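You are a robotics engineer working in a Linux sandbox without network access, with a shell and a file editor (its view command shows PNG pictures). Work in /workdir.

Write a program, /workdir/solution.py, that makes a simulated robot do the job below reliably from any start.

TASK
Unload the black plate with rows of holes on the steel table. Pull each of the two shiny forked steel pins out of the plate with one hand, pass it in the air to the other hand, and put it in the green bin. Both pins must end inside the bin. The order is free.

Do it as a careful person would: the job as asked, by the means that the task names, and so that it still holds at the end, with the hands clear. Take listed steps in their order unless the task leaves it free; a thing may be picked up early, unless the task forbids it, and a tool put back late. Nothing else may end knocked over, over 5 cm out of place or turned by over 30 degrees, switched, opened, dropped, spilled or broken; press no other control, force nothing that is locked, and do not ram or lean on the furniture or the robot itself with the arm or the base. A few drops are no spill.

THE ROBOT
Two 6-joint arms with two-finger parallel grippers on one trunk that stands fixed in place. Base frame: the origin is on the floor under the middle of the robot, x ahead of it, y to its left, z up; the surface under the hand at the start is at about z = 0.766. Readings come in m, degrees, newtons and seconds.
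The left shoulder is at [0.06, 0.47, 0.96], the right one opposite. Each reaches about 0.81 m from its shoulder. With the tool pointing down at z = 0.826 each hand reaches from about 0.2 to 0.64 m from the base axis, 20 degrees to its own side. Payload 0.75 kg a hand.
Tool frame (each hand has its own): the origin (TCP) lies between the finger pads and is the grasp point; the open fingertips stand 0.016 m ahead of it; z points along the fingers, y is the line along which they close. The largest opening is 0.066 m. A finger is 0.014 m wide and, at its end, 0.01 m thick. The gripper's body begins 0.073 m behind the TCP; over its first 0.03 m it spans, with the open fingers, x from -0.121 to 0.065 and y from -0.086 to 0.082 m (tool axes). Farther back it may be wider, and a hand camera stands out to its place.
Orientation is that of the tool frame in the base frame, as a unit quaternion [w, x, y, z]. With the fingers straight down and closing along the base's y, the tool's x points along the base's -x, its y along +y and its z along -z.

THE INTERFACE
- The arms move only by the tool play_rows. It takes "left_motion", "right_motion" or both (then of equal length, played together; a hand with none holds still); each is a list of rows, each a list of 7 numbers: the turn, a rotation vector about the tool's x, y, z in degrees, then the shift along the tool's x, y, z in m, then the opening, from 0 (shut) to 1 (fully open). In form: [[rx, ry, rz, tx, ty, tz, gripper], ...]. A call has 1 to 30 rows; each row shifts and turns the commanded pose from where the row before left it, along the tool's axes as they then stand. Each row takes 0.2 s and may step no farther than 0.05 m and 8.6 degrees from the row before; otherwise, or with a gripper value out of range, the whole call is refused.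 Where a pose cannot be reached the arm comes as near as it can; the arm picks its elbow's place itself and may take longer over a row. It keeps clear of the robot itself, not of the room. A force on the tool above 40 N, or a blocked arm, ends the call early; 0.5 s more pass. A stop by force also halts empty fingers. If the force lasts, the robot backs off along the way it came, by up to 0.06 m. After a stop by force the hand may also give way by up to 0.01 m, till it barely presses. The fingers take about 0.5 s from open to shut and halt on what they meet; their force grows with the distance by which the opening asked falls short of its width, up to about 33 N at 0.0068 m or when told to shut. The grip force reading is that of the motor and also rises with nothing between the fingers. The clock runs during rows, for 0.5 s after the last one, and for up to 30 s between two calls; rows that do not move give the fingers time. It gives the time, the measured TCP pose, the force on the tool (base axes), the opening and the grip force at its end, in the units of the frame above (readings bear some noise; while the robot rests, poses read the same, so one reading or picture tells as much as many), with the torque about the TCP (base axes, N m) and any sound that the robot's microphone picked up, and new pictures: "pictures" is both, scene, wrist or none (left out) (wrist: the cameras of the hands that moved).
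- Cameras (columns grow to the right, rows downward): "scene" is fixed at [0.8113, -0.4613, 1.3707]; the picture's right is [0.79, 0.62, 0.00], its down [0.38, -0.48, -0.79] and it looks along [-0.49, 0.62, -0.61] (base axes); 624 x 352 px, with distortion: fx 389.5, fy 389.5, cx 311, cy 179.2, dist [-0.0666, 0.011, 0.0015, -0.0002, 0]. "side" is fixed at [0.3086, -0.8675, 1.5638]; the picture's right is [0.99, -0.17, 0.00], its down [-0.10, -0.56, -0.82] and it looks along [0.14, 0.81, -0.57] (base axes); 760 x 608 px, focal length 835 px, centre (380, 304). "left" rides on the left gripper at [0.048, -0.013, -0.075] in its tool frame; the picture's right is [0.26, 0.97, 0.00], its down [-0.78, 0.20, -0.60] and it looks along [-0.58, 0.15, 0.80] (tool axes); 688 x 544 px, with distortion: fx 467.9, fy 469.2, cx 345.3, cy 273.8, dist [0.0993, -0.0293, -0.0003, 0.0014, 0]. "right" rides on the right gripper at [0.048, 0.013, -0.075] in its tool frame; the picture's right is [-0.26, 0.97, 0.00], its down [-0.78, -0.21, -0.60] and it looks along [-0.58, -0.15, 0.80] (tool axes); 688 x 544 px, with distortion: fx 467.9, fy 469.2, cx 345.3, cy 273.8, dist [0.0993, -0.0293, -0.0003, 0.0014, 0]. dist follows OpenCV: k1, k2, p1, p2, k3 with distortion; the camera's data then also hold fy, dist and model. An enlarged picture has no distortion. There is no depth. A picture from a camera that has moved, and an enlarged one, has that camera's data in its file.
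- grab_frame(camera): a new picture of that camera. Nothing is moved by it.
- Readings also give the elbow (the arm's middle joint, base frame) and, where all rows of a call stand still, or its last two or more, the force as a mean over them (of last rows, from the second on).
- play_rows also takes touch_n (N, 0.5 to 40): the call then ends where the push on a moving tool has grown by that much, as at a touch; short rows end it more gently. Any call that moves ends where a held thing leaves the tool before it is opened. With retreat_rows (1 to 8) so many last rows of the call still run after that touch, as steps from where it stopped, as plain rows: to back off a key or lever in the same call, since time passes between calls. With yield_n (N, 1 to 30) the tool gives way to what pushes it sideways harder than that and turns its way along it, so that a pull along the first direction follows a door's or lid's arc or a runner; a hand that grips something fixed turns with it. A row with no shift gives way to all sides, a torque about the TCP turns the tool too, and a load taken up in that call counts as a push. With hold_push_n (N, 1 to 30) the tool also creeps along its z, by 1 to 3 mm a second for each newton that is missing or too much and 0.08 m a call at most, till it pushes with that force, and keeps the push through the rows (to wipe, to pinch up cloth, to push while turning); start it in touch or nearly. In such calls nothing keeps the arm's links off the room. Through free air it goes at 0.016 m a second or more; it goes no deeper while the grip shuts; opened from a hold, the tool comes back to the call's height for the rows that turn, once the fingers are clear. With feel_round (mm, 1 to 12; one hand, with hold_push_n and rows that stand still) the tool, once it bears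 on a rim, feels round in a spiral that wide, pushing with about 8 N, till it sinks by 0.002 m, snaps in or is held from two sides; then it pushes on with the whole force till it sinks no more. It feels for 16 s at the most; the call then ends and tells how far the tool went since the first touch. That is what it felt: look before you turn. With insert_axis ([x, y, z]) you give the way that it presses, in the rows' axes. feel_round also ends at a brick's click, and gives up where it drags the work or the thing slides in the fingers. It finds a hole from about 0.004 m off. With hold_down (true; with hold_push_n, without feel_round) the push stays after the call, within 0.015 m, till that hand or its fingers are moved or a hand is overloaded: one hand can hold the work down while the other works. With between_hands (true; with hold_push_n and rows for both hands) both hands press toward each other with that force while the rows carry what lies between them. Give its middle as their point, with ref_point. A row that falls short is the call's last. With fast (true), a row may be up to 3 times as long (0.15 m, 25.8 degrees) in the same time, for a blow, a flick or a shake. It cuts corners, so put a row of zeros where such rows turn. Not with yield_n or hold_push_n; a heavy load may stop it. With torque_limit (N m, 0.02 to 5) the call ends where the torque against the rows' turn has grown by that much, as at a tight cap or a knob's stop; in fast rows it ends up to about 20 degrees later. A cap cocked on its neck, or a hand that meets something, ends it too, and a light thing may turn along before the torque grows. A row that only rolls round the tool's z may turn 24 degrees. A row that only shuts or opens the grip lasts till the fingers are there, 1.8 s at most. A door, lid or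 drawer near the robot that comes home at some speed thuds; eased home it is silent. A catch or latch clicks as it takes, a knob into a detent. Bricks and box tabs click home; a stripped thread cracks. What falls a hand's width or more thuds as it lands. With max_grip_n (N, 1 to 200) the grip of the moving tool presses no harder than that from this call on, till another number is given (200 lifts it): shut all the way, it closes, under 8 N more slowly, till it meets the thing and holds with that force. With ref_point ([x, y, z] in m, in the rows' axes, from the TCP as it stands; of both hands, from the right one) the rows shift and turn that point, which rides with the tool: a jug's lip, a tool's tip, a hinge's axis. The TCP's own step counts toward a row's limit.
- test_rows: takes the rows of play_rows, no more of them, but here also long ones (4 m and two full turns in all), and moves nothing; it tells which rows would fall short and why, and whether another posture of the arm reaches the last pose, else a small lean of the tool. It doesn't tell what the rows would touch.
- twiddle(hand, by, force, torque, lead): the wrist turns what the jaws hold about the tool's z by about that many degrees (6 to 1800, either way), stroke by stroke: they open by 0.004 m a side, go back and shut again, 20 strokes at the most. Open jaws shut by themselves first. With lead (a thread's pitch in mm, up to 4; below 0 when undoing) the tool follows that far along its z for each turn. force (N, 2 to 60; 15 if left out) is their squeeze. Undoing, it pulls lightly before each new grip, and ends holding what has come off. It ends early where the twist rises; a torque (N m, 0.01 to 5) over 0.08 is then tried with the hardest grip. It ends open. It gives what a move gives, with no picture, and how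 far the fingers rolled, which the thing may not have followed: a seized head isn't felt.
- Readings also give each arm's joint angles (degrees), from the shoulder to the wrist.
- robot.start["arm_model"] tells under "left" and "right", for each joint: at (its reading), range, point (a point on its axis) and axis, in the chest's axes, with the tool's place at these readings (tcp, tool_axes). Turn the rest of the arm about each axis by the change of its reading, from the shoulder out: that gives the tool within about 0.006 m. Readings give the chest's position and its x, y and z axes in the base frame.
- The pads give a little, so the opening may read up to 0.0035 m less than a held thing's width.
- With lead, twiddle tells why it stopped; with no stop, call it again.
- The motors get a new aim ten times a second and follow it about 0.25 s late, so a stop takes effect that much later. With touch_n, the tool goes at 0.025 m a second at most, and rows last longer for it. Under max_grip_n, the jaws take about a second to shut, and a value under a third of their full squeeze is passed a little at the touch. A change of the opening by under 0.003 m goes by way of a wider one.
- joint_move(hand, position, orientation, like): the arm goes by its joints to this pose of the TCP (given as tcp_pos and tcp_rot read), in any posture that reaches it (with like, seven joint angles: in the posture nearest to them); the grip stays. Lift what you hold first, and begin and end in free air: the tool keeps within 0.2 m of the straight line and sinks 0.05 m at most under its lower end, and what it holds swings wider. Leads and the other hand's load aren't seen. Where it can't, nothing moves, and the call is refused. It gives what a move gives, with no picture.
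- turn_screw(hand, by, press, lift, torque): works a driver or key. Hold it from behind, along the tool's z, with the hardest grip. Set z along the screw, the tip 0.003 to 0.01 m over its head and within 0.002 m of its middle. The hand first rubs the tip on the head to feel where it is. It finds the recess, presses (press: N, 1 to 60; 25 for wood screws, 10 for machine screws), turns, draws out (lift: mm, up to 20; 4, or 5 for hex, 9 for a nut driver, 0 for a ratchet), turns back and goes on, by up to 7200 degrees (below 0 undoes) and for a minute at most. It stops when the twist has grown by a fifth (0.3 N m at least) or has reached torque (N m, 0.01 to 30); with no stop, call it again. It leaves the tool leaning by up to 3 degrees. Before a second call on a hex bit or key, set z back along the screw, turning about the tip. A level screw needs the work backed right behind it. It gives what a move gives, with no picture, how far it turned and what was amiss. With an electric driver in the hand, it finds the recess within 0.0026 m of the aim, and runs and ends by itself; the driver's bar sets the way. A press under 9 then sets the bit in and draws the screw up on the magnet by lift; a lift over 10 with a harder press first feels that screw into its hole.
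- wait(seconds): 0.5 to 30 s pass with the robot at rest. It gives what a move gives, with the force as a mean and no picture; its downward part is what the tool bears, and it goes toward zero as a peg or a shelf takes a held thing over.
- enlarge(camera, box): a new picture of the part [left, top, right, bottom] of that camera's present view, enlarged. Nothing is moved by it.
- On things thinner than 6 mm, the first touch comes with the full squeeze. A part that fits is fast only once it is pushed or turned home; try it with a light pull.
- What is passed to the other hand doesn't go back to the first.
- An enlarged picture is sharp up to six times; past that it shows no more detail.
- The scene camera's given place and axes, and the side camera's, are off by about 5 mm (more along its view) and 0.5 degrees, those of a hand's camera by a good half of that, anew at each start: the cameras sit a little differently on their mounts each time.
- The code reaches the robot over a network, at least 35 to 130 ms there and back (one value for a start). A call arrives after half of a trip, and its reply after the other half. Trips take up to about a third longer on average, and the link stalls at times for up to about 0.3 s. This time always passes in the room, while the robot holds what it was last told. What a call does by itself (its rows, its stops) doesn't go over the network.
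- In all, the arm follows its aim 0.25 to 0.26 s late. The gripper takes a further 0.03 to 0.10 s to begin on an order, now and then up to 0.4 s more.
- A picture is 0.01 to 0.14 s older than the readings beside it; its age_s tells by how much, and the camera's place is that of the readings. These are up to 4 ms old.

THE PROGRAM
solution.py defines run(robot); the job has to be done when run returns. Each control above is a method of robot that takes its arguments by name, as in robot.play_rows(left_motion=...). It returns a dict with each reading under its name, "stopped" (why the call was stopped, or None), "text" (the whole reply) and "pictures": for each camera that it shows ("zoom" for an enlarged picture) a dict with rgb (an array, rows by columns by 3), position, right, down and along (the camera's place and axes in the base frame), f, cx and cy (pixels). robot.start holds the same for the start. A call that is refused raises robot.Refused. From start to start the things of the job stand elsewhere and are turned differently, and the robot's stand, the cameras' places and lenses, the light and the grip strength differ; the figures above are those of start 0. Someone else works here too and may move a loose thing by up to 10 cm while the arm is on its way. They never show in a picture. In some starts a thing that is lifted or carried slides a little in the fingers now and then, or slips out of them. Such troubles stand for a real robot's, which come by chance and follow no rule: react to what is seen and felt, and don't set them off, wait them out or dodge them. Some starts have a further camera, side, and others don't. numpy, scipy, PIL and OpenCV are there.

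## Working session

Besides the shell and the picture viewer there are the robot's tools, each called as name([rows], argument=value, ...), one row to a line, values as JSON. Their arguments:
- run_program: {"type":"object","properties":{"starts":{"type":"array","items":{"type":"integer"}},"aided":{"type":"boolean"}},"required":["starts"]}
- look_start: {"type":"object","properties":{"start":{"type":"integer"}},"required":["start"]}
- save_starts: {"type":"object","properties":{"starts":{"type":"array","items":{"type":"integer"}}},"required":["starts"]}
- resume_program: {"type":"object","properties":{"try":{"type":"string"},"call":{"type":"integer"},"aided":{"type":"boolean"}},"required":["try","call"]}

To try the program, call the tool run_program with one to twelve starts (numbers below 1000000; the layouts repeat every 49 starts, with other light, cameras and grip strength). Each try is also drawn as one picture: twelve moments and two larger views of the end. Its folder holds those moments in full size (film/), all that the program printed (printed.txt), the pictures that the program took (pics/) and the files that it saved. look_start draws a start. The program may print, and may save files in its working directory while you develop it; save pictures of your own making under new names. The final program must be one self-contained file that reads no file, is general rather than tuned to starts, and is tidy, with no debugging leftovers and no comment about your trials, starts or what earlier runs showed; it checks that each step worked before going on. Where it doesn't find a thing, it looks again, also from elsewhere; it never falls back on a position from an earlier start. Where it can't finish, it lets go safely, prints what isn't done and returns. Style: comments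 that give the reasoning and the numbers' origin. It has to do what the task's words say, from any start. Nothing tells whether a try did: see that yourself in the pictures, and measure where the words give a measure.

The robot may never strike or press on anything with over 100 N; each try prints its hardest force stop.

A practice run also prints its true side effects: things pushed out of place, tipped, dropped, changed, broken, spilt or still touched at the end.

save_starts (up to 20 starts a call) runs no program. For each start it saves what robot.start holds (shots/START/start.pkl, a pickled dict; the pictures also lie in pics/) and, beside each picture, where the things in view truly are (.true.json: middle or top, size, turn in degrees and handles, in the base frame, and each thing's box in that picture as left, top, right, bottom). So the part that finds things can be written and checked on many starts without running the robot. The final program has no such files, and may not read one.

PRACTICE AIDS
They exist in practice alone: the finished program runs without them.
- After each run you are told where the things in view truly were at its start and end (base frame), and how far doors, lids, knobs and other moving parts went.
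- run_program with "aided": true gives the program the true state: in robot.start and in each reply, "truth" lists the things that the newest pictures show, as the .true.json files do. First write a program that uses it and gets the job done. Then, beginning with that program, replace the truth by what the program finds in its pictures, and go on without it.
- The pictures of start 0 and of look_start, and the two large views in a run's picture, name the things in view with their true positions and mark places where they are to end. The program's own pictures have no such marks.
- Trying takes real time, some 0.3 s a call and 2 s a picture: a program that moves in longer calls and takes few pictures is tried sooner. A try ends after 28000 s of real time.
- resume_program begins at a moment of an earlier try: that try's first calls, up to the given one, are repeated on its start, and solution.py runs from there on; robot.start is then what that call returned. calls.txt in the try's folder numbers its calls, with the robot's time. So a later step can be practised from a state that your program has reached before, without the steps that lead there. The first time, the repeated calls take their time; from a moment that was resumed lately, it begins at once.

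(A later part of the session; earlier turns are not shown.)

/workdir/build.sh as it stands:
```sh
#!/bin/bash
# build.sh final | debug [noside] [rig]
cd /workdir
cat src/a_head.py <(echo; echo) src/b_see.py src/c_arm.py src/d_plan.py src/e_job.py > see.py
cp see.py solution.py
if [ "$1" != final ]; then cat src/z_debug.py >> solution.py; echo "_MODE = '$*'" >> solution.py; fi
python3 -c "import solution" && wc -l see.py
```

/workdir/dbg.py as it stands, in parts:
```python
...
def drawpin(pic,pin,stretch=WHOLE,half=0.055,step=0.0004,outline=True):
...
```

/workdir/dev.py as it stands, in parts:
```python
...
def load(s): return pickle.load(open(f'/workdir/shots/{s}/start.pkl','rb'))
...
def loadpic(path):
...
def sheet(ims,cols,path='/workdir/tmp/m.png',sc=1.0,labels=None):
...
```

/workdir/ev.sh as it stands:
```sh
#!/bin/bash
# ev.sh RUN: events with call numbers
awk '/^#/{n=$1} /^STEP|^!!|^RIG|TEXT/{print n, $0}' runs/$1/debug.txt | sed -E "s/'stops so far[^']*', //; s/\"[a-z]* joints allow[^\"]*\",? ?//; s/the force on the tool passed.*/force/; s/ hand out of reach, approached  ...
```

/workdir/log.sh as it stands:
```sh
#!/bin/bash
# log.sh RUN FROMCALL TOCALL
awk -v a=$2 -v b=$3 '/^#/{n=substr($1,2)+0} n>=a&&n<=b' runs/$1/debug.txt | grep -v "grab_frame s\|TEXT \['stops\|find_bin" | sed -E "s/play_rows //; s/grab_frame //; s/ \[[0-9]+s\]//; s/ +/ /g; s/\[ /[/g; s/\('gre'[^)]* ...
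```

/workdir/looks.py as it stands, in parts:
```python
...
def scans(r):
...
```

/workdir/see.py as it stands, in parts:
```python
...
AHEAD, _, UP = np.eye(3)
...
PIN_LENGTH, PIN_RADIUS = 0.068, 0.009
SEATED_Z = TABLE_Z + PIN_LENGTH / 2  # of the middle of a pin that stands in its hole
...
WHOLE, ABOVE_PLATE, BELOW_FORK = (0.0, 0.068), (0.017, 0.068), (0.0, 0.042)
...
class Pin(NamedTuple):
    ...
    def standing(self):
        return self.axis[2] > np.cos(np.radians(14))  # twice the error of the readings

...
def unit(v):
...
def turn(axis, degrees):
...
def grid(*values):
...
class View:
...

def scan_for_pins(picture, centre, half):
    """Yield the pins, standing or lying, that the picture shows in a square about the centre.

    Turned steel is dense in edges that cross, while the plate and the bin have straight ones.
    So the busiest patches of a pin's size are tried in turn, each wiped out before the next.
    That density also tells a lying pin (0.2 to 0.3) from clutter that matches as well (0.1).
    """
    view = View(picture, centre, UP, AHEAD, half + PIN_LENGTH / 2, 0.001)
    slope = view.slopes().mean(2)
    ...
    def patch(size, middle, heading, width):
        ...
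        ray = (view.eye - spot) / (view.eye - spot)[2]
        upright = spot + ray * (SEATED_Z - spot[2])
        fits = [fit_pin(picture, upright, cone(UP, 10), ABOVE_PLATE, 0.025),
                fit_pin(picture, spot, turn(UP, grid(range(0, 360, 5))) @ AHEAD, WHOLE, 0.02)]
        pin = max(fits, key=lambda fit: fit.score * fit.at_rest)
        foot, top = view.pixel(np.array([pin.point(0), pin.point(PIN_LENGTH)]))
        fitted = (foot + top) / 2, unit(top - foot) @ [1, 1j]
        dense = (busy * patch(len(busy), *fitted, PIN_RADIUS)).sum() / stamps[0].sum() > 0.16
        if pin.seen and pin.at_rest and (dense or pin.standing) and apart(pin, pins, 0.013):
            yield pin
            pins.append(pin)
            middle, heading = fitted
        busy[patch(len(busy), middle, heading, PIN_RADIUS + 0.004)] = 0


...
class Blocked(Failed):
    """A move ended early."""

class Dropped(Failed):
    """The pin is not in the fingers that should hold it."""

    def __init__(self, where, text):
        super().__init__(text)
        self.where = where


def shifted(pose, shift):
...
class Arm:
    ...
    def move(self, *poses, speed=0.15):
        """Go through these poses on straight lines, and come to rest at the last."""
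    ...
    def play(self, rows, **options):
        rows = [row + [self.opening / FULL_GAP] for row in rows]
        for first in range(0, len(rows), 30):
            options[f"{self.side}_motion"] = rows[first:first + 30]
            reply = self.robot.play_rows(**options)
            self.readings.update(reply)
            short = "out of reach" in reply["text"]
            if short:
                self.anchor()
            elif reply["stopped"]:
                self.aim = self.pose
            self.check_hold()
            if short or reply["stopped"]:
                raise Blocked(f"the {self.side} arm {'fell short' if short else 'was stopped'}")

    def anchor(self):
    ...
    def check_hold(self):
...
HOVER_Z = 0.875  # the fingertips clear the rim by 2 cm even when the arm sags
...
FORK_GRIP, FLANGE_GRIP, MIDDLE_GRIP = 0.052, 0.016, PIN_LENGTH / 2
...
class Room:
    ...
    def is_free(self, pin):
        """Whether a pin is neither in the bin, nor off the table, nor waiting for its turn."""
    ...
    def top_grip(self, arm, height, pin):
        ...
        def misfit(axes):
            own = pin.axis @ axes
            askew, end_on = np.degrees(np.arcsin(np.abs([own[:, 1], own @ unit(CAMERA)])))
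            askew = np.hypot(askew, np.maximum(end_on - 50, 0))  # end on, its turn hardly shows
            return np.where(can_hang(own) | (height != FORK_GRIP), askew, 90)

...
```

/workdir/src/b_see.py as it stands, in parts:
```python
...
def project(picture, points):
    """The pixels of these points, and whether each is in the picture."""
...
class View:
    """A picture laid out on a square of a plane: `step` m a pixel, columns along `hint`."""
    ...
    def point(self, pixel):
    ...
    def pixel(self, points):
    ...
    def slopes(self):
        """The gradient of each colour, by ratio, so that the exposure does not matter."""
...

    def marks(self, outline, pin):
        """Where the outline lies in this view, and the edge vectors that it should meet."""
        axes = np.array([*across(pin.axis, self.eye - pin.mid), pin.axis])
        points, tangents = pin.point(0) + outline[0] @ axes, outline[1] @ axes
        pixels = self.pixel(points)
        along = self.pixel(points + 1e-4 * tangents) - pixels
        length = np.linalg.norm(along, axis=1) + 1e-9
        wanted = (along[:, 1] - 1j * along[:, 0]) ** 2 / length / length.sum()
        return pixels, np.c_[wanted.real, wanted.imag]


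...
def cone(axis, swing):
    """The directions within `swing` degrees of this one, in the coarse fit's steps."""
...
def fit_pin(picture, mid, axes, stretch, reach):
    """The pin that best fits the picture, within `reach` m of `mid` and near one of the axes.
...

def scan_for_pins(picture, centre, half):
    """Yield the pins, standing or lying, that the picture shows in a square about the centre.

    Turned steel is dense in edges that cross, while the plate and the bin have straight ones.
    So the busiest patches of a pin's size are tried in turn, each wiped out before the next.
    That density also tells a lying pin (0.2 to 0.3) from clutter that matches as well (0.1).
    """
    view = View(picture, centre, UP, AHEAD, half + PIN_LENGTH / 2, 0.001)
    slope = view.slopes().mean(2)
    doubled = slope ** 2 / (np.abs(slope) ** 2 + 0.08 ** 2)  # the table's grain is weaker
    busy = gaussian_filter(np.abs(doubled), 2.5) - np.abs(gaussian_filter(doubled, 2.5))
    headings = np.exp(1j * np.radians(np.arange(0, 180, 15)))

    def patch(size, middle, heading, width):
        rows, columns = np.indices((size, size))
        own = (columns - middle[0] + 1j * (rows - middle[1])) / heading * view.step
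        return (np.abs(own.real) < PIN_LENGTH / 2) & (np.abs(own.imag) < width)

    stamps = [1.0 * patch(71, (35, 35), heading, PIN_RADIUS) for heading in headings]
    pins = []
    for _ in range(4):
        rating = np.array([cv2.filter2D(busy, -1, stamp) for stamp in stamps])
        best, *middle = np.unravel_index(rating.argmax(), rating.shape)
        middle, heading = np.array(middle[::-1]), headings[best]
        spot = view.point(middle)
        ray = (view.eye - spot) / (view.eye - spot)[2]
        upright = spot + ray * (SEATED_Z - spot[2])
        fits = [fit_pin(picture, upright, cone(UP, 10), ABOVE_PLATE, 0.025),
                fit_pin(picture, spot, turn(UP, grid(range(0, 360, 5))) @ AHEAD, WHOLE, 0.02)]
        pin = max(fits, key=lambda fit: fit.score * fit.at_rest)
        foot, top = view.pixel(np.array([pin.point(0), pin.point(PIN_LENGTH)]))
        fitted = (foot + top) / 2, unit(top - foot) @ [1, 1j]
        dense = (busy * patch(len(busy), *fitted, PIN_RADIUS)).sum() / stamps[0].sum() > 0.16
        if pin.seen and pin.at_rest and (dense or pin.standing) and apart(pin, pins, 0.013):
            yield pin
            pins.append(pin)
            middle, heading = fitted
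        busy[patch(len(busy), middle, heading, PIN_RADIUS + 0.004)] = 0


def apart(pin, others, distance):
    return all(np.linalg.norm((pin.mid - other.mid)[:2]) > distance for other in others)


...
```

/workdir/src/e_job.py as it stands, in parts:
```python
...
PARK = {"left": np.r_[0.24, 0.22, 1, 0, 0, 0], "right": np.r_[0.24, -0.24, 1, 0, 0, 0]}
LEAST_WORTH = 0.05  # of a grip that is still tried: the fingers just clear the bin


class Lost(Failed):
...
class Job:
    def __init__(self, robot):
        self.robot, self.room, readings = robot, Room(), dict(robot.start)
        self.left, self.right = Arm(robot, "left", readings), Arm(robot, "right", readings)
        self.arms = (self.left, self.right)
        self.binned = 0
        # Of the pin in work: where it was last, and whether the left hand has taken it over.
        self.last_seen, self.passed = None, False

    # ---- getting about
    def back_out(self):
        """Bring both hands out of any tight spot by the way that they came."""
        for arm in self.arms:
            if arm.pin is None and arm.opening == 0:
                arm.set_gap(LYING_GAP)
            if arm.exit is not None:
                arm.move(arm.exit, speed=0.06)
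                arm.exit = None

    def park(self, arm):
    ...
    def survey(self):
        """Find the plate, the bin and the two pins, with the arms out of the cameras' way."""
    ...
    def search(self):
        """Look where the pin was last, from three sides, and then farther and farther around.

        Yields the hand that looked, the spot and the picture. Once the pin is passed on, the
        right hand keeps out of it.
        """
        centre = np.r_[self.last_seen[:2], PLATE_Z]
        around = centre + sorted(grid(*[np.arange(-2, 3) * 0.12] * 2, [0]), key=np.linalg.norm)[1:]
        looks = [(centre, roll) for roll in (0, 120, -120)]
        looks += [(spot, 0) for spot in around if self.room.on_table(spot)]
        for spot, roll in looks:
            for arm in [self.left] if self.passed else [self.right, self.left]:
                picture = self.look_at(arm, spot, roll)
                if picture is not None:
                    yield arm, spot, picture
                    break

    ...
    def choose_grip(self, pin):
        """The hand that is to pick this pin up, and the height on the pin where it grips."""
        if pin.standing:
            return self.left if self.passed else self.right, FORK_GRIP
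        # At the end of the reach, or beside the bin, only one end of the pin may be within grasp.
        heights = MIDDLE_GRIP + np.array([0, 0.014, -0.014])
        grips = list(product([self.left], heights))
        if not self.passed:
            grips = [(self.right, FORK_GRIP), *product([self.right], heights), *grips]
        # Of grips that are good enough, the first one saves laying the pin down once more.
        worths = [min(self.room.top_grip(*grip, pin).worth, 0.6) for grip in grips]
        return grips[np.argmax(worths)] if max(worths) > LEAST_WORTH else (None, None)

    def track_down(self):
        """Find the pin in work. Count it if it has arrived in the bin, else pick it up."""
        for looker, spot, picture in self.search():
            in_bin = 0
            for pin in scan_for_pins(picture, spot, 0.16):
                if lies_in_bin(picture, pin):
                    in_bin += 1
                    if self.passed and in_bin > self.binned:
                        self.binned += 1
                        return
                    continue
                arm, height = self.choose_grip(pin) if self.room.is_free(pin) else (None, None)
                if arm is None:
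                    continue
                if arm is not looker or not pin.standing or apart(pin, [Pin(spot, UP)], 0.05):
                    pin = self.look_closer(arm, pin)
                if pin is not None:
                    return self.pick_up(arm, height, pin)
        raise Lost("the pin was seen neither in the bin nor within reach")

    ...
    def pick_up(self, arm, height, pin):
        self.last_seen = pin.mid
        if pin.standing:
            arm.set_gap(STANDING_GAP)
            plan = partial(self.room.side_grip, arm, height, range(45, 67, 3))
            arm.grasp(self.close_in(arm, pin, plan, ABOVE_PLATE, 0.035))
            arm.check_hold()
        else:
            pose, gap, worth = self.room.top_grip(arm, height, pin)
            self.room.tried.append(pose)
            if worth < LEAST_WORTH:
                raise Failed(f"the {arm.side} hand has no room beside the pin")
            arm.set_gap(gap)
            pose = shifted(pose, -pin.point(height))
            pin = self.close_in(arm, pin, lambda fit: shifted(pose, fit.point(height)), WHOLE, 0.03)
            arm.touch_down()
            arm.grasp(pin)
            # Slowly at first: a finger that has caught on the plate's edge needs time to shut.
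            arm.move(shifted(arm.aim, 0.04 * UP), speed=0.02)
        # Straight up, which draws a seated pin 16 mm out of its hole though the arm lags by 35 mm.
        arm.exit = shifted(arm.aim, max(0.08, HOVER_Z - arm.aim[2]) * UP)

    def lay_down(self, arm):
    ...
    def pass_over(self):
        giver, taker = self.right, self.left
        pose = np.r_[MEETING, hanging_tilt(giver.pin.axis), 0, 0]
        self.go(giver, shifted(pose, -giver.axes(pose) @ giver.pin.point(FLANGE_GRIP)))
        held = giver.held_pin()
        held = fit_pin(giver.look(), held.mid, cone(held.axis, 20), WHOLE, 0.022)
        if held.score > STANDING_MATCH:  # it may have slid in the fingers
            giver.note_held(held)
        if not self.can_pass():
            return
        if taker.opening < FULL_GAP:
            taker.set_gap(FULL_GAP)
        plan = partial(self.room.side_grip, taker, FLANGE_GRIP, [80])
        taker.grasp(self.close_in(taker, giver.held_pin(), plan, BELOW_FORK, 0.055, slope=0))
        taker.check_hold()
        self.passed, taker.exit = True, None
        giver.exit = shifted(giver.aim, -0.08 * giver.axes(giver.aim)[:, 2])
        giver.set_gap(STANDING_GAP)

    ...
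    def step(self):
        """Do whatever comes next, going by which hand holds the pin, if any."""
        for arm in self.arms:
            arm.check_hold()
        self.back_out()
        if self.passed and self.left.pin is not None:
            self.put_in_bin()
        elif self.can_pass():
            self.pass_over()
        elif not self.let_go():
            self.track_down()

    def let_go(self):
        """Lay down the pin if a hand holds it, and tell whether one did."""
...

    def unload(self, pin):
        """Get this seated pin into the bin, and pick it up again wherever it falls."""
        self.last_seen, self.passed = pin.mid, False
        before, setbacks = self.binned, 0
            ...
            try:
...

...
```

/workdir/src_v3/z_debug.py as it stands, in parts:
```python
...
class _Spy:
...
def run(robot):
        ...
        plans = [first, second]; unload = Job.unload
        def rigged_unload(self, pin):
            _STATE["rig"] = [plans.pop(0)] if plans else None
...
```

```bash
cd /workdir && cat > ed.py <<'E'
def sub(f,a,b):
    s=open(f).read(); assert s.count(a)==1,(f,a,s.count(a)); open(f,'w').write(s.replace(a,b))
A,B,C,D,E,Z=[f'/workdir/src/{n}.py' for n in ('a_head','b_see','c_arm','d_plan','e_job','z_debug')]
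E
python3 - <<'E'
from ed import *
sub(A,"np.cos(np.radians(14))  # twice the error of the readings","np.cos(np.radians(20))  # 12 of play in its hole, 6 of misreading")
sub(C,'''class Dropped(Failed):''','''class OutOfReach(Blocked):
    """The arm came as near as it could."""


class Dropped(Failed):''')
sub(C,'''            if short or reply["stopped"]:
                raise Blocked(f"the {self.side} arm {'fell short' if short else 'was stopped'}")
''','''            if reply["stopped"]:
                raise Blocked(f"the {self.side} arm was stopped")
            if short:
                raise OutOfReach(f"the {self.side} arm fell short")
''')
sub(D,'''            askew = np.hypot(askew, np.maximum(end_on - 50, 0))  # end on, its turn hardly shows
''','''            askew = np.hypot(askew, 2 * np.maximum(end_on - 45, 0))  # seen end on, it fits badly
''')
sub(E,'''                arm.move(arm.exit, speed=0.06)
''','''                with suppress(OutOfReach):
                    arm.move(arm.exit, speed=0.06)
''')
sub(E,'''            arm.check_hold()
        else:
''','''            arm.check_hold()
            # Straight up, which draws it 16 mm out of its hole though the arm lags by 35 mm.
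            arm.exit = shifted(arm.aim, 0.08 * UP)
        else:
''')
sub(E,'''        # Straight up, which draws a seated pin 16 mm out of its hole though the arm lags by 35 mm.
        arm.exit = shifted(arm.aim, max(0.08, HOVER_Z - arm.aim[2]) * UP)
''','''        self.stage = max(self.stage, PULLED)
''')
sub(E,'''LEAST_WORTH = 0.05  # of a grip that is still tried: the fingers just clear the bin
''','''LEAST_WORTH = 0.05  # of a grip that is still tried: the fingers just clear the bin
SEATED, PULLED, PASSED = range(3)  # how far a pin has got
''')
sub(E,'''        # Of the pin in work: where it was last, and whether the left hand has taken it over.
        self.last_seen, self.passed = None, False
''','''        self.last_seen, self.stage = None, SEATED  # of the pin in work
''')
sub(E,"[self.left] if self.passed else [self.right, self.left]","[self.left] if self.stage == PASSED else [self.right, self.left]")
sub(E,'''        if pin.standing:
            return self.left if self.passed else self.right, FORK_GRIP
''','''        if not self.room.is_free(pin) or (self.stage == SEATED and not pin.standing):
            return None, None
        if pin.standing:
            return self.left if self.stage == PASSED else self.right, FORK_GRIP
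''')
sub(E,'''"""The hand that is to pick this pin up, and the height on the pin where it grips."""''','''"""The hand that is to pick this pin up, if any, and the height on the pin to grip at."""''')
sub(E,"        if not self.passed:\n","        if self.stage != PASSED:\n")
sub(E,"if self.passed and in_bin > self.binned:","if self.stage == PASSED and in_bin > self.binned:")
sub(E,"self.choose_grip(pin) if self.room.is_free(pin) else (None, None)","self.choose_grip(pin)")
sub(E,"self.passed, taker.exit = True, None","self.stage, taker.exit = PASSED, None")
sub(E,"if self.passed and self.left.pin is not None:","if self.stage == PASSED and self.left.pin is not None:")
s=open(E).read(); a=s.index('    def unload(self, pin):')
s=s[:a]+'''    def unload(self):
        """Get the pin in work into the bin, wherever it falls, and tell whether it got there."""
        before, setbacks = self.binned, 0
        for _ in range(30):  # it takes four steps, and up to five more after each slip
            try:
                self.step()
            except Failed as failure:
                print(f"Setback: {failure}.")
                setbacks += 1
                if isinstance(failure, Dropped):
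                    self.last_seen = failure.where
                if isinstance(failure, Lost) or setbacks > 8:
                    break
            if self.binned > before:
                return True
        self.back_out()
        self.let_go()
        return False

    def unload_all(self):
        postponed = []
        while self.room.waiting:
            self.last_seen, self.stage = self.room.waiting.pop(0).mid, SEATED
            if not self.unload() and self.room.waiting:
                postponed.append((self.last_seen, self.stage))
        for self.last_seen, self.stage in postponed:  # there is more room with the other pin gone
            self.unload()
        self.back_out()
        for arm in self.arms:
            self.park(arm)


def run(robot):
    job = Job(robot)
    try:
        job.survey()
        job.unload_all()
    except (Failed, robot.Refused) as failure:
        print(f"Stopped: {failure}.")
    if job.binned < 2:
        print(f"Not done: {2 - job.binned} of the two pins did not arrive in the bin.")
    else:
        print("Both pins lie in the bin.")
'''
open(E,'w').write(s)
sub(Z,"def rigged_unload(self, pin):","def rigged_unload(self):")
sub(Z,"            unload(self, pin)","            return unload(self)")
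E
grep -n "passed" src/e_job.py; ./build.sh debug; awk 'length>100{print FILENAME": "FNR}' src/[a-e]*.py
```

```text
115:        Yields the hand that looked, the spot and the picture. Once the pin is passed on, the
1156 see.py
```

run_program(starts=[27,28,29,30,31,32,33,35], aided=true)

```text
start 27: the program ran to its end; ended at 258 s after 96 calls; force stops 0; side effects: none; picture: runs/017_start27/film.png
truly, at the start (base frame, m): burred steel pin middle [0.555, -0.045, 0.784], turned -80.0 degrees; green parts bin middle [0.352, 0.144, 0.78], turned 113.0 degrees; burred steel pin middle [0.555, -0.23, 0.784], turned -65.0 degrees; bolt middle [0.511, 0.13, 0.759], turned -90.0 degrees; cream regulator knob middle [0.23, 0.411, 0.785], turned to 135.0 degrees (shut 0.0, open 270.0)
truly, at the end (base frame, m): burred steel pin middle [0.286, 0.104, 0.763], turned 63.0 degrees; green parts bin middle [0.352, 0.144, 0.78], turned 113.0 degrees; burred steel pin middle [0.355, 0.14, 0.763], turned 49.0 degrees; cream regulator knob middle [0.23, 0.411, 0.785], turned to 135.0 degrees (shut 0.0, open 270.0); black air knob middle [0.241, 0.468, 0.783], turned to 0.0 degrees (shut 0.0, open 90.0); bolt middle [0.511, 0.13, 0.759], turned -90.0 degrees; blue bench buffer middle [0.538, 0.45, 0.94], slid to 0.0 (shut 0.0, open 0.018); buffer wheel spindle middle [0.535, 0.53, 1.003], turned to -0.0 degrees (shut 0.0, open 360.0)
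truly, parts that move: cream regulator knob turns from 0 (shut) to 270 (open) degrees: 135 at the start, 135 to 135 on the way, 135 at the end; black air knob turns from 0 (shut) to 90 (open) degrees: 0 at the start, 0 to 0 on the way, 0 at the end; blue bench buffer slides from 0 (shut) to 18 (open) mm: 0 at the start, 0 to 0 on the way, 0 at the end; buffer wheel spindle turns from 0 (shut) to 360 (open) degrees: -0 at the start, -0 to -0 on the way, -0 at the end; buffer switch turns from 0 (shut) to 45 (open) degrees: 0 at the start, 0 to 0 on the way, 0 at the end
Both pins lie in the bin.
calls 96 t 257.7 trac pickR pass put_ trac trac pickR pass put_ trac

start 28: the program ran to its end; ended at 409 s after 115 calls; force stops 0; side effects: none; picture: runs/017_start28/film.png
truly, at the start (base frame, m): burred steel pin middle [0.605, 0.055, 0.784], turned -80.0 degrees; green parts bin middle [0.349, 0.236, 0.78], turned -11.0 degrees; burred steel pin middle [0.605, -0.13, 0.784], turned -65.0 degrees; gauge needle middle [0.276, 0.45, 0.794], turned to 0.0 degrees (shut 0.0, open 270.0)
truly, at the end (base frame, m): burred steel pin middle [0.352, 0.239, 0.763], turned 78.0 degrees; green parts bin middle [0.349, 0.236, 0.78], turned -11.0 degrees; burred steel pin middle [0.362, 0.258, 0.763], turned -106.0 degrees; cream regulator knob middle [0.28, 0.511, 0.785], turned to 135.0 degrees (shut 0.0, open 270.0); bolt middle [0.6, 0.156, 0.759], turned -90.0 degrees
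truly, parts that move: gauge needle turns from 0 (shut) to 270 (open) degrees: 0 at the start, 0 to 0 on the way, 0 at the end; cream regulator knob turns from 0 (shut) to 270 (open) degrees: 135 at the start, 135 to 135 on the way, 135 at the end; black air knob turns from 0 (shut) to 90 (open) degrees: 0 at the start, 0 to 0 on the way, 0 at the end; blue bench buffer slides from 0 (shut) to 18 (open) mm: 0 at the start, 0 to 0 on the way, 0 at the end; buffer wheel spindle turns from 0 (shut) to 360 (open) degrees: -0 at the start, -0 to -0 on the way, -0 at the end; buffer switch turns from 0 (shut) to 45 (open) degrees: 0 at the start, 0 to 0 on the way, 0 at the end
Setback: the pin was seen neither in the bin nor within reach.
Not done: 1 of the two pins did not arrive in the bin.
calls 115 t 409.3 trac pickR pass put_ trac trac pickR pass put_ trac !Lost

start 29: the program ran to its end; ended at 250 s after 94 calls; force stops 0; side effects: none; picture: runs/017_start29/film.png
truly, at the start (base frame, m): burred steel pin middle [0.555, 0.005, 0.784], turned -80.0 degrees; green parts bin middle [0.393, 0.249, 0.78], turned 88.0 degrees; burred steel pin middle [0.555, -0.18, 0.784], turned -65.0 degrees; bolt middle [0.55, 0.127, 0.759], turned -90.0 degrees; cream regulator knob middle [0.229, 0.461, 0.785], turned to 135.0 degrees (shut 0.0, open 270.0); blue bench buffer middle [0.538, 0.5, 0.94], slid to 0.0 (shut 0.0, open 0.018); black air knob middle [0.241, 0.518, 0.783], turned to 0.0 degrees (shut 0.0, open 90.0)
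truly, at the end (base frame, m): burred steel pin middle [0.341, 0.243, 0.763], turned -42.0 degrees; green parts bin middle [0.393, 0.249, 0.78], turned 88.0 degrees; burred steel pin middle [0.358, 0.219, 0.763], turned 121.0 degrees; cream regulator knob middle [0.229, 0.461, 0.785], turned to 135.0 degrees (shut 0.0, open 270.0); black air knob middle [0.241, 0.518, 0.783], turned to 0.0 degrees (shut 0.0, open 90.0); bolt middle [0.55, 0.127, 0.759], turned -90.0 degrees; blue bench buffer middle [0.538, 0.5, 0.94], slid to 0.0 (shut 0.0, open 0.018)
truly, parts that move: cream regulator knob turns from 0 (shut) to 270 (open) degrees: 135 at the start, 135 to 135 on the way, 135 at the end; blue bench buffer slides from 0 (shut) to 18 (open) mm: 0 at the start, 0 to 0 on the way, 0 at the end; black air knob turns from 0 (shut) to 90 (open) degrees: 0 at the start, 0 to 0 on the way, 0 at the end; buffer wheel spindle turns from 0 (shut) to 360 (open) degrees: -0 at the start, -0 to -0 on the way, -0 at the end; buffer switch turns from 0 (shut) to 45 (open) degrees: 0 at the start, 0 to 0 on the way, 0 at the end; tablet side key slides from 0 (shut) to 2 (open) mm: -0 at the start, -0 to -0 on the way, -0 at the end
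Both pins lie in the bin.
calls 94 t 250.4 trac pickR pass put_ trac trac pickR pass put_ trac

start 30: the program ran to its end; ended at 339 s after 121 calls; force stops 2, the hardest at 40 N; side effects: none; picture: runs/017_start30/film.png
truly, at the start (base frame, m): burred steel pin middle [0.555, 0.055, 0.784], turned -80.0 degrees; green parts bin middle [0.316, 0.177, 0.78], turned 89.0 degrees; burred steel pin middle [0.555, -0.13, 0.784], turned -65.0 degrees; bolt middle [0.472, 0.23, 0.759], turned -90.0 degrees
truly, at the end (base frame, m): burred steel pin middle [0.296, 0.164, 0.763], turned -128.0 degrees; green parts bin middle [0.316, 0.177, 0.78], turned 89.0 degrees; burred steel pin middle [0.311, 0.181, 0.763], turned 42.0 degrees; gauge needle middle [0.226, 0.45, 0.794], turned to 0.0 degrees (shut 0.0, open 270.0); bolt middle [0.472, 0.23, 0.759], turned -90.0 degrees; cream regulator knob middle [0.229, 0.511, 0.785], turned to 135.0 degrees (shut 0.0, open 270.0); black air knob middle [0.241, 0.568, 0.783], turned to 0.0 degrees (shut 0.0, open 90.0)
truly, parts that move: cream regulator knob turns from 0 (shut) to 270 (open) degrees: 135 at the start, 135 to 135 on the way, 135 at the end; black air knob turns from 0 (shut) to 90 (open) degrees: 0 at the start, 0 to 0 on the way, 0 at the end; blue bench buffer slides from 0 (shut) to 18 (open) mm: 0 at the start, 0 to 0 on the way, 0 at the end; tablet wake key slides from 0 (shut) to 2 (open) mm: -0 at the start, -0 to -0 on the way, -0 at the end; buffer wheel spindle turns from 0 (shut) to 360 (open) degrees: -0 at the start, -0 to -0 on the way, -0 at the end; gauge needle turns from 0 (shut) to 270 (open) degrees: 0 at the start, 0 to 0 on the way, 0 at the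 end
Setback: the right hand missed the pin or lost it.
Setback: the right arm was stopped.
Both pins lie in the bin.
calls 121 t 338.9 trac pickR !Dropped trac pickR !Blocked !Blocked pass put_ trac trac pickR pass put_ trac

start 31: the program ran to its end; ended at 263 s after 96 calls; force stops 0; side effects: none; picture: runs/017_start31/film.png
truly, at the start (base frame, m): burred steel pin middle [0.555, 0.005, 0.784], turned -80.0 degrees; green parts bin middle [0.373, 0.204, 0.78], turned -83.0 degrees; burred steel pin middle [0.555, -0.18, 0.784], turned -65.0 degrees; blue bench buffer middle [0.538, 0.5, 0.94], slid to 0.0 (shut 0.0, open 0.018); cream regulator knob middle [0.229, 0.461, 0.785], turned to 135.0 degrees (shut 0.0, open 270.0)
truly, at the end (base frame, m): burred steel pin middle [0.413, 0.226, 0.763], turned 27.0 degrees; green parts bin middle [0.373, 0.204, 0.78], turned -83.0 degrees; burred steel pin middle [0.354, 0.202, 0.763], turned 118.0 degrees; cream regulator knob middle [0.229, 0.461, 0.785], turned to 135.0 degrees (shut 0.0, open 270.0); black air knob middle [0.241, 0.518, 0.783], turned to 0.0 degrees (shut 0.0, open 90.0); blue bench buffer middle [0.538, 0.5, 0.94], slid to 0.0 (shut 0.0, open 0.018)
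truly, parts that move: blue bench buffer slides from 0 (shut) to 18 (open) mm: 0 at the start, 0 to 0 on the way, 0 at the end; cream regulator knob turns from 0 (shut) to 270 (open) degrees: 135 at the start, 135 to 135 on the way, 135 at the end; black air knob turns from 0 (shut) to 90 (open) degrees: 0 at the start, 0 to 0 on the way, 0 at the end; buffer wheel spindle turns from 0 (shut) to 360 (open) degrees: -0 at the start, -0 to -0 on the way, -0 at the end; buffer switch turns from 0 (shut) to 45 (open) degrees: 0 at the start, 0 to 0 on the way, 0 at the end
Both pins lie in the bin.
calls 96 t 262.6 trac pickR pass put_ trac trac pickR pass put_ trac

start 32: the program ran to its end; ended at 239 s after 94 calls; force stops 0; side effects: none; picture: runs/017_start32/film.png
truly, at the start (base frame, m): burred steel pin middle [0.555, 0.055, 0.784], turned -80.0 degrees; green parts bin middle [0.3, 0.243, 0.78], turned 27.0 degrees; burred steel pin middle [0.555, -0.13, 0.784], turned -65.0 degrees; bolt middle [0.55, 0.188, 0.759], turned -90.0 degrees; cream regulator knob middle [0.229, 0.511, 0.785], turned to 135.0 degrees (shut 0.0, open 270.0)
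truly, at the end (base frame, m): burred steel pin middle [0.295, 0.237, 0.763], turned 89.0 degrees; green parts bin middle [0.3, 0.243, 0.78], turned 27.0 degrees; burred steel pin middle [0.303, 0.275, 0.763], turned -74.0 degrees; cream regulator knob middle [0.229, 0.511, 0.785], turned to 135.0 degrees (shut 0.0, open 270.0); bolt middle [0.55, 0.188, 0.759], turned -90.0 degrees; blue bench buffer middle [0.538, 0.55, 0.94], slid to 0.0 (shut 0.0, open 0.018)
truly, parts that move: cream regulator knob turns from 0 (shut) to 270 (open) degrees: 135 at the start, 135 to 135 on the way, 135 at the end; blue bench buffer slides from 0 (shut) to 18 (open) mm: 0 at the start, 0 to 0 on the way, 0 at the end; buffer wheel spindle turns from 0 (shut) to 360 (open) degrees: -0 at the start, -0 to -0 on the way, -0 at the end
Both pins lie in the bin.
calls 94 t 238.9 trac pickR pass put_ trac trac pickR pass put_ trac

start 33: the program ran to its end; ended at 246 s after 94 calls; force stops 0; side effects: none; picture: runs/017_start33/film.png
truly, at the start (base frame, m): burred steel pin middle [0.555, -0.045, 0.784], turned -80.0 degrees; green parts bin middle [0.397, 0.151, 0.78], turned 53.0 degrees; burred steel pin middle [0.555, -0.23, 0.784], turned -65.0 degrees; bolt middle [0.646, 0.13, 0.759], turned -90.0 degrees; blue bench buffer middle [0.538, 0.45, 0.94], slid to 0.0 (shut 0.0, open 0.018); cream regulator knob middle [0.23, 0.411, 0.785], turned to 135.0 degrees (shut 0.0, open 270.0)
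truly, at the end (base frame, m): burred steel pin middle [0.359, 0.177, 0.763], turned 119.0 degrees; green parts bin middle [0.397, 0.151, 0.78], turned 53.0 degrees; burred steel pin middle [0.383, 0.151, 0.763], turned -55.0 degrees; cream regulator knob middle [0.23, 0.411, 0.785], turned to 135.0 degrees (shut 0.0, open 270.0); blue bench buffer middle [0.538, 0.45, 0.94], slid to 0.0 (shut 0.0, open 0.018); buffer wheel spindle middle [0.535, 0.53, 1.003], turned to -0.0 degrees (shut 0.0, open 360.0)
truly, parts that move: blue bench buffer slides from 0 (shut) to 18 (open) mm: 0 at the start, 0 to 0 on the way, 0 at the end; cream regulator knob turns from 0 (shut) to 270 (open) degrees: 135 at the start, 135 to 135 on the way, 135 at the end; buffer wheel spindle turns from 0 (shut) to 360 (open) degrees: -0 at the start, -0 to -0 on the way, -0 at the end; buffer switch turns from 0 (shut) to 45 (open) degrees: 0 at the start, 0 to 0 on the way, 0 at the end; tablet wake key slides from 0 (shut) to 2 (open) mm: -0 at the start, -0 to -0 on the way, -0 at the end; tablet side key slides from 0 (shut) to 2 (open) mm: -0 at the start, -0 to -0 on the way, -0 at the end
Both pins lie in the bin.
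calls 94 t 245.8 trac pickR pass put_ trac trac pickR pass put_ trac

start 35: the program ran to its end; ended at 292 s after 104 calls; force stops 0; side effects: none; picture: runs/017_start35/film.png
truly, at the start (base frame, m): burred steel pin middle [0.605, 0.055, 0.784], turned -80.0 degrees; green parts bin middle [0.606, 0.234, 0.78], turned 143.0 degrees; burred steel pin middle [0.605, -0.13, 0.784], turned -65.0 degrees; cream regulator knob middle [0.28, 0.511, 0.785], turned to 135.0 degrees (shut 0.0, open 270.0); blue bench buffer middle [0.588, 0.55, 0.94], slid to 0.0 (shut 0.0, open 0.018); black air knob middle [0.291, 0.568, 0.783], turned to 0.0 degrees (shut 0.0, open 90.0)
truly, at the end (base frame, m): burred steel pin middle [0.529, 0.221, 0.763], turned -173.0 degrees; green parts bin middle [0.511, 0.221, 0.78], turned 142.0 degrees; burred steel pin middle [0.553, 0.211, 0.763], turned -26.0 degrees; cream regulator knob middle [0.28, 0.511, 0.785], turned to 135.0 degrees (shut 0.0, open 270.0); black air knob middle [0.291, 0.568, 0.783], turned to 0.0 degrees (shut 0.0, open 90.0)
truly, parts that move: cream regulator knob turns from 0 (shut) to 270 (open) degrees: 135 at the start, 135 to 135 on the way, 135 at the end; blue bench buffer slides from 0 (shut) to 18 (open) mm: 0 at the start, 0 to 0 on the way, 0 at the end; black air knob turns from 0 (shut) to 90 (open) degrees: 0 at the start, 0 to 0 on the way, 0 at the end; buffer switch turns from 0 (shut) to 45 (open) degrees: 0 at the start, 0 to 0 on the way, 0 at the end; buffer wheel spindle turns from 0 (shut) to 360 (open) degrees: -0 at the start, -0 to -0 on the way, -0 at the end
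Both pins lie in the bin.
calls 104 t 292.3 trac pickR pass put_ trac trac pickR pass put_ trac
```

```bash
cd /workdir && ./log.sh 017_start28 90 115 130 | grep "saw\|scan\|left \[" | cut -c1-130; ./ev.sh 017_start30 | cut -c1-400; ./log.sh 017_start30 24 50 140 | grep -v "TEXT\|^ gp left" | sed -E 's/\(\[.555, .055, .784\][^)]*\),? ?//' 
```

```text
#93 left [([.352, .239, .763], 78.0, 91), ([.362, .258, .763], -106.0, 90)]
 scan at [.348 .232 .766] []
#95 left [([.352, .239, .763], 78.0, 91), ([.362, .258, .763], -106.0, 90)]
 scan at [.348 .232 .766] []
 saw .47 [.369 .257 .757] [.9 -.3 .1] bin
#98 left [([.352, .239, .763], 78.0, 91), ([.362, .258, .763], -106.0, 90)]
 scan at [.348 .232 .766] []
 saw .46 [.379 .252 .756] [.9 -.3 . ] bin
#100 left [([.352, .239, .763], 78.0, 91), ([.362, .258, .763], -106.0, 90)]
 scan at [.348 .112 .766] []
 saw .39 [.375 .25 .762] [.9 -.3 -. ] bin
#102 left [([.352, .239, .763], 78.0, 91), ([.362, .258, .763], -106.0, 90)]
 scan at [.468 .232 .766] []
#104 left [([.352, .239, .763], 78.0, 91), ([.362, .258, .763], -106.0, 90)]
 scan at [.468 .112 .766] []
#106 left [([.352, .239, .763], 78.0, 91), ([.362, .258, .763], -106.0, 90)]
 scan at [.348 -.008 .766] []
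#108 left [([.352, .239, .763], 78.0, 91), ([.362, .258, .763], -106.0, 90)]
 scan at [.588 .232 .766] []
#110 left [([.352, .239, .763], 78.0, 91), ([.362, .258, .763], -106.0, 90)]
 scan at [.468 -.008 .766] []
#112 left [([.352, .239, .763], 78.0, 91), ([.362, .258, .763], -106.0, 90)]
 scan at [.588 .112 .766] []
#114 left [([.352, .239, .763], 78.0, 91), ([.362, .258, .763], -106.0, 90)]
 scan at [.588 -.008 .766] []
#13 track_down;#15 pick_up right ;#25 Dropped the right hand missed the pin or lost it;#27 track_down;#34 pick_up right ;#43 TEXT ['stopped in row 11 (right hand): force;#43 Blocked the right arm was stopped;#46 TEXT ['stopped in row 13 (right hand): force;#46 Blocked the right arm was stopped;#47 pass_over;#59 put_in_bin;#70 track_down;#75 track_down;#79 pick_up right ;#89 pass_over;#101 put_in_b
#24 r [.548 -.121 .804] gap .016 F [-15 -10 5] q [36 40 93 5 2 -8] 
 note_held right [.014 . .013] [-.67 . -.743]
#25 r [.545 -.124 .86 ] gap .0002 F [-2 -2 -9] q [35 33 92 1 12 -4] 
!! raise Dropped the right hand missed the pin or lost it
#26 r [.546 -.124 .861] gap .0401 F [1 -1 -7] q [36 33 92 0 12 -3] 
#27 r [.546 -.123 .861] gap .0401 F [2 0 -8] q [36 33 92 0 12 -3] 
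STEP track_down
#28 r [.486 -.164 .94 ] gap .0401 F [-20 -16 -5] q [36 36 59 0 84 0] 
#29 r [.486 -.164 .94 ] gap .0665 F [-21 -14 -5] q [36 36 59 0 84 0] 
#30 right [([.55, -.085, .775], -144.0, 91)]
 scan at [.545 -.124 .766] []
 saw .41 [.56 -.089 .774] [-.5 .8 -.1] 
 gp right [.536 -.068 .799 15. 25. -110. ] gap .051 worth .61 miss [50 96 -141]
 gp right [.562 -.104 .801 15. -25. 110. ] gap .046 worth .75 miss [76 60 -139]
 gp right [.555 -.092 .8 15. -25. 110. ] gap .046 worth .76 miss [69 72 -140]
 gp right [.57 -.117 .802 15. -30. 110. ] gap .046 worth .77 miss [84 46 -138]
#31 r [.505 -.133 .948] gap .0665 F [-27 -21 -8] q [37 46 40 0 94 0] 
#32 right [([.55, -.085, .775], -144.0, 91)]
 fit_pin .42 [.561 -.088 .774] ax [-.53 .843 -.096] moved [1 0 0]
STEP pick_up right 
 gp right [.537 -.068 .8 15. 25. -110. ] gap .051 worth .59 miss [32 66 -148]
#35 r [.505 -.132 .948] gap .0509 F [5 3 5] q [37 46 39 0 94 0] 
#36 r [.514 -.07 .962] gap .0509 F [-4 -5 1] q [50 49 36 -27 85 -98] 
#37 r [.518 -.066 .906] gap .0509 F [3 6 6] q [50 50 44 -28 75 -93] 
#38 right [([.55, -.085, .775], -144.0, 91)]
 fit_pin .48 [.559 -.077 .779] ax [-.559 .825 -.082] moved [-1 11 5]
#39 r [.528 -.059 .829] gap .0509 F [-21 -24 1] q [50 60 41 -28 71 -91] 
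#40 right [([.55, -.085, .775], -144.0, 91)]
 fit_pin .47 [.554 -.076 .778] ax [-.569 .82 -.06 ] moved [-6 1 0]
#41 r [.532 -.056 .805] gap .0509 F [-21 -24 4] q [49 64 38 -28 70 -90] 
#42 right [([.55, -.085, .775], -144.0, 91)]
 fit_pin .45 [.552 -.076 .778] ax [-.57 .821 -.044] moved [-2 0 0]
#43 r [.541 -.055 .79 ] gap .0509 F [-20 -22 1] q [49 67 34 -28 70 -91] stopped in row 11 (right hand): 
!! raise Blocked the right arm was stopped
#44 joint_move r [.541 -.055 .788] gap .0507 F [-14 -17 7] q [49 67 34 -28 70 -91] 
#45 r [.54 -.056 .787] gap .0161 F [18 23 8] q [49 67 34 -29 70 -91] 
 note_held right [.015 . .016] [-.921 . -.39 ]
#46 r [.535 -.06 .799] gap .0157 F [-15 -16 1] q [49 67 32 -27 75 -94] stopped in row 13 (right hand): 
!! raise Blocked the right arm was stopped
#47 r [.517 -.072 .877] gap .0156 F [22 25 -3] q [50 52 46 -28 74 -92] 
STEP pass_over
 route 2 to [.385 -.037 .953 67.053 . . ]
#48 r [.382 -.039 .942] gap .0156 F [7 14 -6] q [53 16 118 0 -20 0] 
#49 right [([.408, -.04, .917], 38.0, 3)]
 fit_pin .46 [.391 -.027 .919] ax [.027 -.018 .999] moved [3 5 -3]
 note_held right [.015 . .023] [-.915 . -.402]
#50 l [.317 .084 .933] gap .0659 F [-3 8 8] q [57 14 139 1 -53 0] 
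```

```bash
cd /workdir && awk '/^#/{n=$1} /^STEP|find_bin|drop_pose/{print n,$0} /gre/{match($0,/gre., \[[^]]*\]/); s=substr($0,RSTART,RLENGTH); if(s!=p)print n,s; p=s}' runs/017_start35/debug.txt | sed -E 's/ +/ /g; s/array//' | cut -c1-120 | head -32
```

```text
#6 find_bin 2 (([0.608, 0.236]), -38.0) [23s]
#8 gre', [0.606, 0.234, 0.78]
#10 find_bin 3 (([0.624, 0.236]), -38.0) [33s]
#13 gre', [0.511, 0.221, 0.78]
#15 STEP track_down
#17 STEP pick_up right 
#27 STEP pass_over
#43 STEP put_in_bin
#47 find_bin 2 (([0.512, 0.224]), -38.0) [13s]
#47 drop_pose [ 0.5 0.204 0.814 9.396 -43.574 89.028] ease [1.] pin z 0.805 [4s]
#51 find_bin 3 (([0.52, 0.22]), -38.0) [15s]
#54 STEP track_down
#57 STEP track_down
#61 STEP pick_up right 
#71 STEP pass_over
#83 STEP put_in_bin
#87 find_bin 2 (([0.516, 0.224]), -38.0) [7s]
#87 drop_pose [ 0.506 0.203 0.815 10.137 -44.812 89.21 ] ease [0.999] pin z 0.808 [3s]
#91 find_bin 3 (([0.52, 0.22]), -38.0) [14s]
#94 STEP track_down
#103 find_bin 3 (([0.52 , 0.224]), -38.0) [7s]
```

```bash
cd /workdir && cat > t22.py <<'E'
# t22.py RUN:calls : all candidates of the scan, with overlays
import sys, numpy as np, cv2, see
from see import *; from looks import scans; from dev import loadpic, sheet; from dbg import drawpin
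src=open('see.py').read().replace("        if pin.seen and pin.at_rest and (dense","        ALL.append((pin,(busy * patch(len(busy), *fitted, PIN_RADIUS)).sum() / stamps[0].sum()))\n        if pin.seen and pin.at_rest and (dense")
g={'ALL':[]}; exec(src,g); ims=[];lab=[]
for a in sys.argv[1:]:
    r,cs=a.split(':'); S={x[1]:x for x in scans(r)}
    for c in cs.split(','):
        k,c,f,tr,nxt=S[int(c)]; p=loadpic(f); spot=np.array(nxt[nxt.index('[')+1:nxt.index(']')].split(),float); g['ALL'].clear()
        n=len(list(g['scan_for_pins'](p,spot,0.16)))
        ims.append(cv2.resize(p['rgb'],(253,200),interpolation=cv2.INTER_AREA)); lab.append(f'{c} n={n}')
        for q,d in g['ALL']: ims.append(cv2.resize(drawpin(p,q,half=0.048),(200,200))); lab.append(f'{q.score:.2f} {d:.2f} {int(q.at_rest)}')
sheet(ims,5,labels=lab)
E
python3 t22.py 017_start28:93,95
```

```text
(no output)
```

View /workdir/tmp/m.png

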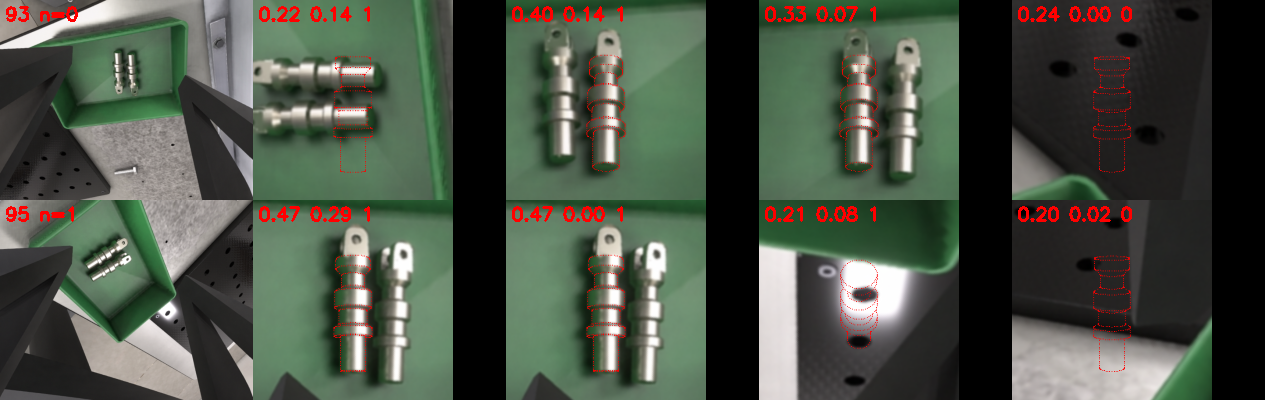

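```bash
cd /workdir && python3 - <<'E'
from ed import *
s=open(B).read(); a=s.index('def scan_for_pins'); b=s.index('def apart')
s=s[:a]+'''def scan_for_pins(picture, centre, half):
    """Yield the pins, standing or lying, that the picture shows in a square about the centre.

    Turned steel is dense in edges that cross, while the plate and the bin have straight ones.
    So the busiest patches of a pin's size are tried in turn. That density also tells a lying
    pin (0.2 to 0.3) from clutter that matches its outline as well (under 0.15).
    """
    def patch(size, middle, heading, width=PIN_RADIUS):
        rows, columns = np.indices((size, size))
        own = (columns - middle[0] + 1j * (rows - middle[1])) / heading / 1000
        return 1.0 * (np.abs(own.real) < PIN_LENGTH / 2) * (np.abs(own.imag) < width)

    headings = np.exp(1j * np.radians(np.arange(0, 180, 15)))
    stamps, untried = [patch(71, (35, 35), heading) for heading in headings], 1
    for _ in range(4):
        view = View(picture, centre, UP, AHEAD, half + PIN_LENGTH / 2, 0.001)
        busy = view.crossings()
        rating = np.array([cv2.filter2D(busy * untried, -1, stamp) for stamp in stamps])
        best, *middle = np.unravel_index(rating.argmax(), rating.shape)
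        spot = view.point(np.array(middle[::-1]))
        upright = spot + (view.eye - spot) * (SEATED_Z - spot[2]) / (view.eye - spot)[2]
        fits = [fit_pin(picture, upright, cone(UP, 10), ABOVE_PLATE, 0.025),
                fit_pin(picture, spot, turn(UP, grid(range(0, 360, 5))) @ AHEAD, WHOLE, 0.02)]
        pin = max(fits, key=lambda fit: fit.score * fit.at_rest)
        foot, top = view.pixel(np.array([pin.point(0), pin.point(PIN_LENGTH)]))
        covered = patch(len(busy), (foot + top) / 2, unit(top - foot) @ [1, 1j])
        dense = (busy * covered).sum() / stamps[0].sum() > 0.16
        if pin.seen and pin.at_rest and (dense or pin.standing):
            yield pin
            picture = painted_out(picture, pin)
        else:
            untried *= 1 - patch(len(busy), middle[::-1], headings[best], PIN_RADIUS + 0.004)


def painted_out(picture, pin):
    """The picture without this pin, so that a fit does not slide onto it from its neighbour."""
    ends = project(picture, np.array([pin.point(0.004), pin.point(PIN_LENGTH - 0.004)]))[0]
    width = 2 * PIN_RADIUS * picture["f"] / np.linalg.norm(pin.mid - picture["position"])
    mask = np.zeros(picture["rgb"].shape[:2], np.uint8)
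    cv2.line(mask, *np.round(ends).astype(int).tolist(), 1, round(width))
    return {**picture, "rgb": cv2.inpaint(np.array(picture["rgb"]), mask, 3, cv2.INPAINT_TELEA)}


'''+s[b:]
open(B,'w').write(s)
sub(B,'''    def marks(self, outline, pin):''','''    def crossings(self):
        """How dense edges are that differ in direction within a few pixels, from 0 to 1."""
        slope = self.slopes().mean(2)
        doubled = slope ** 2 / (np.abs(slope) ** 2 + 0.08 ** 2)  # the table's grain is weaker
        return gaussian_filter(np.abs(doubled), 2.5) - np.abs(gaussian_filter(doubled, 2.5))

    def marks(self, outline, pin):''')
E
./build.sh debug; sed -i 's/(pin,(busy \* patch(len(busy), \*fitted, PIN_RADIUS)).sum()/(pin,(busy * covered).sum()/' t22.py; python3 t22.py 017_start28:93,95,98; python3 -c "
import pickle; r=pickle.load(open('shots/0/start.pkl','rb')); p=r['pictures']['left']['rgb']; print(p.dtype,p.flags)"| head -4
```

```text
1165 see.py
uint8   C_CONTIGUOUS : True
  F_CONTIGUOUS : False
  OWNDATA : False
  WRITEABLE : True
```

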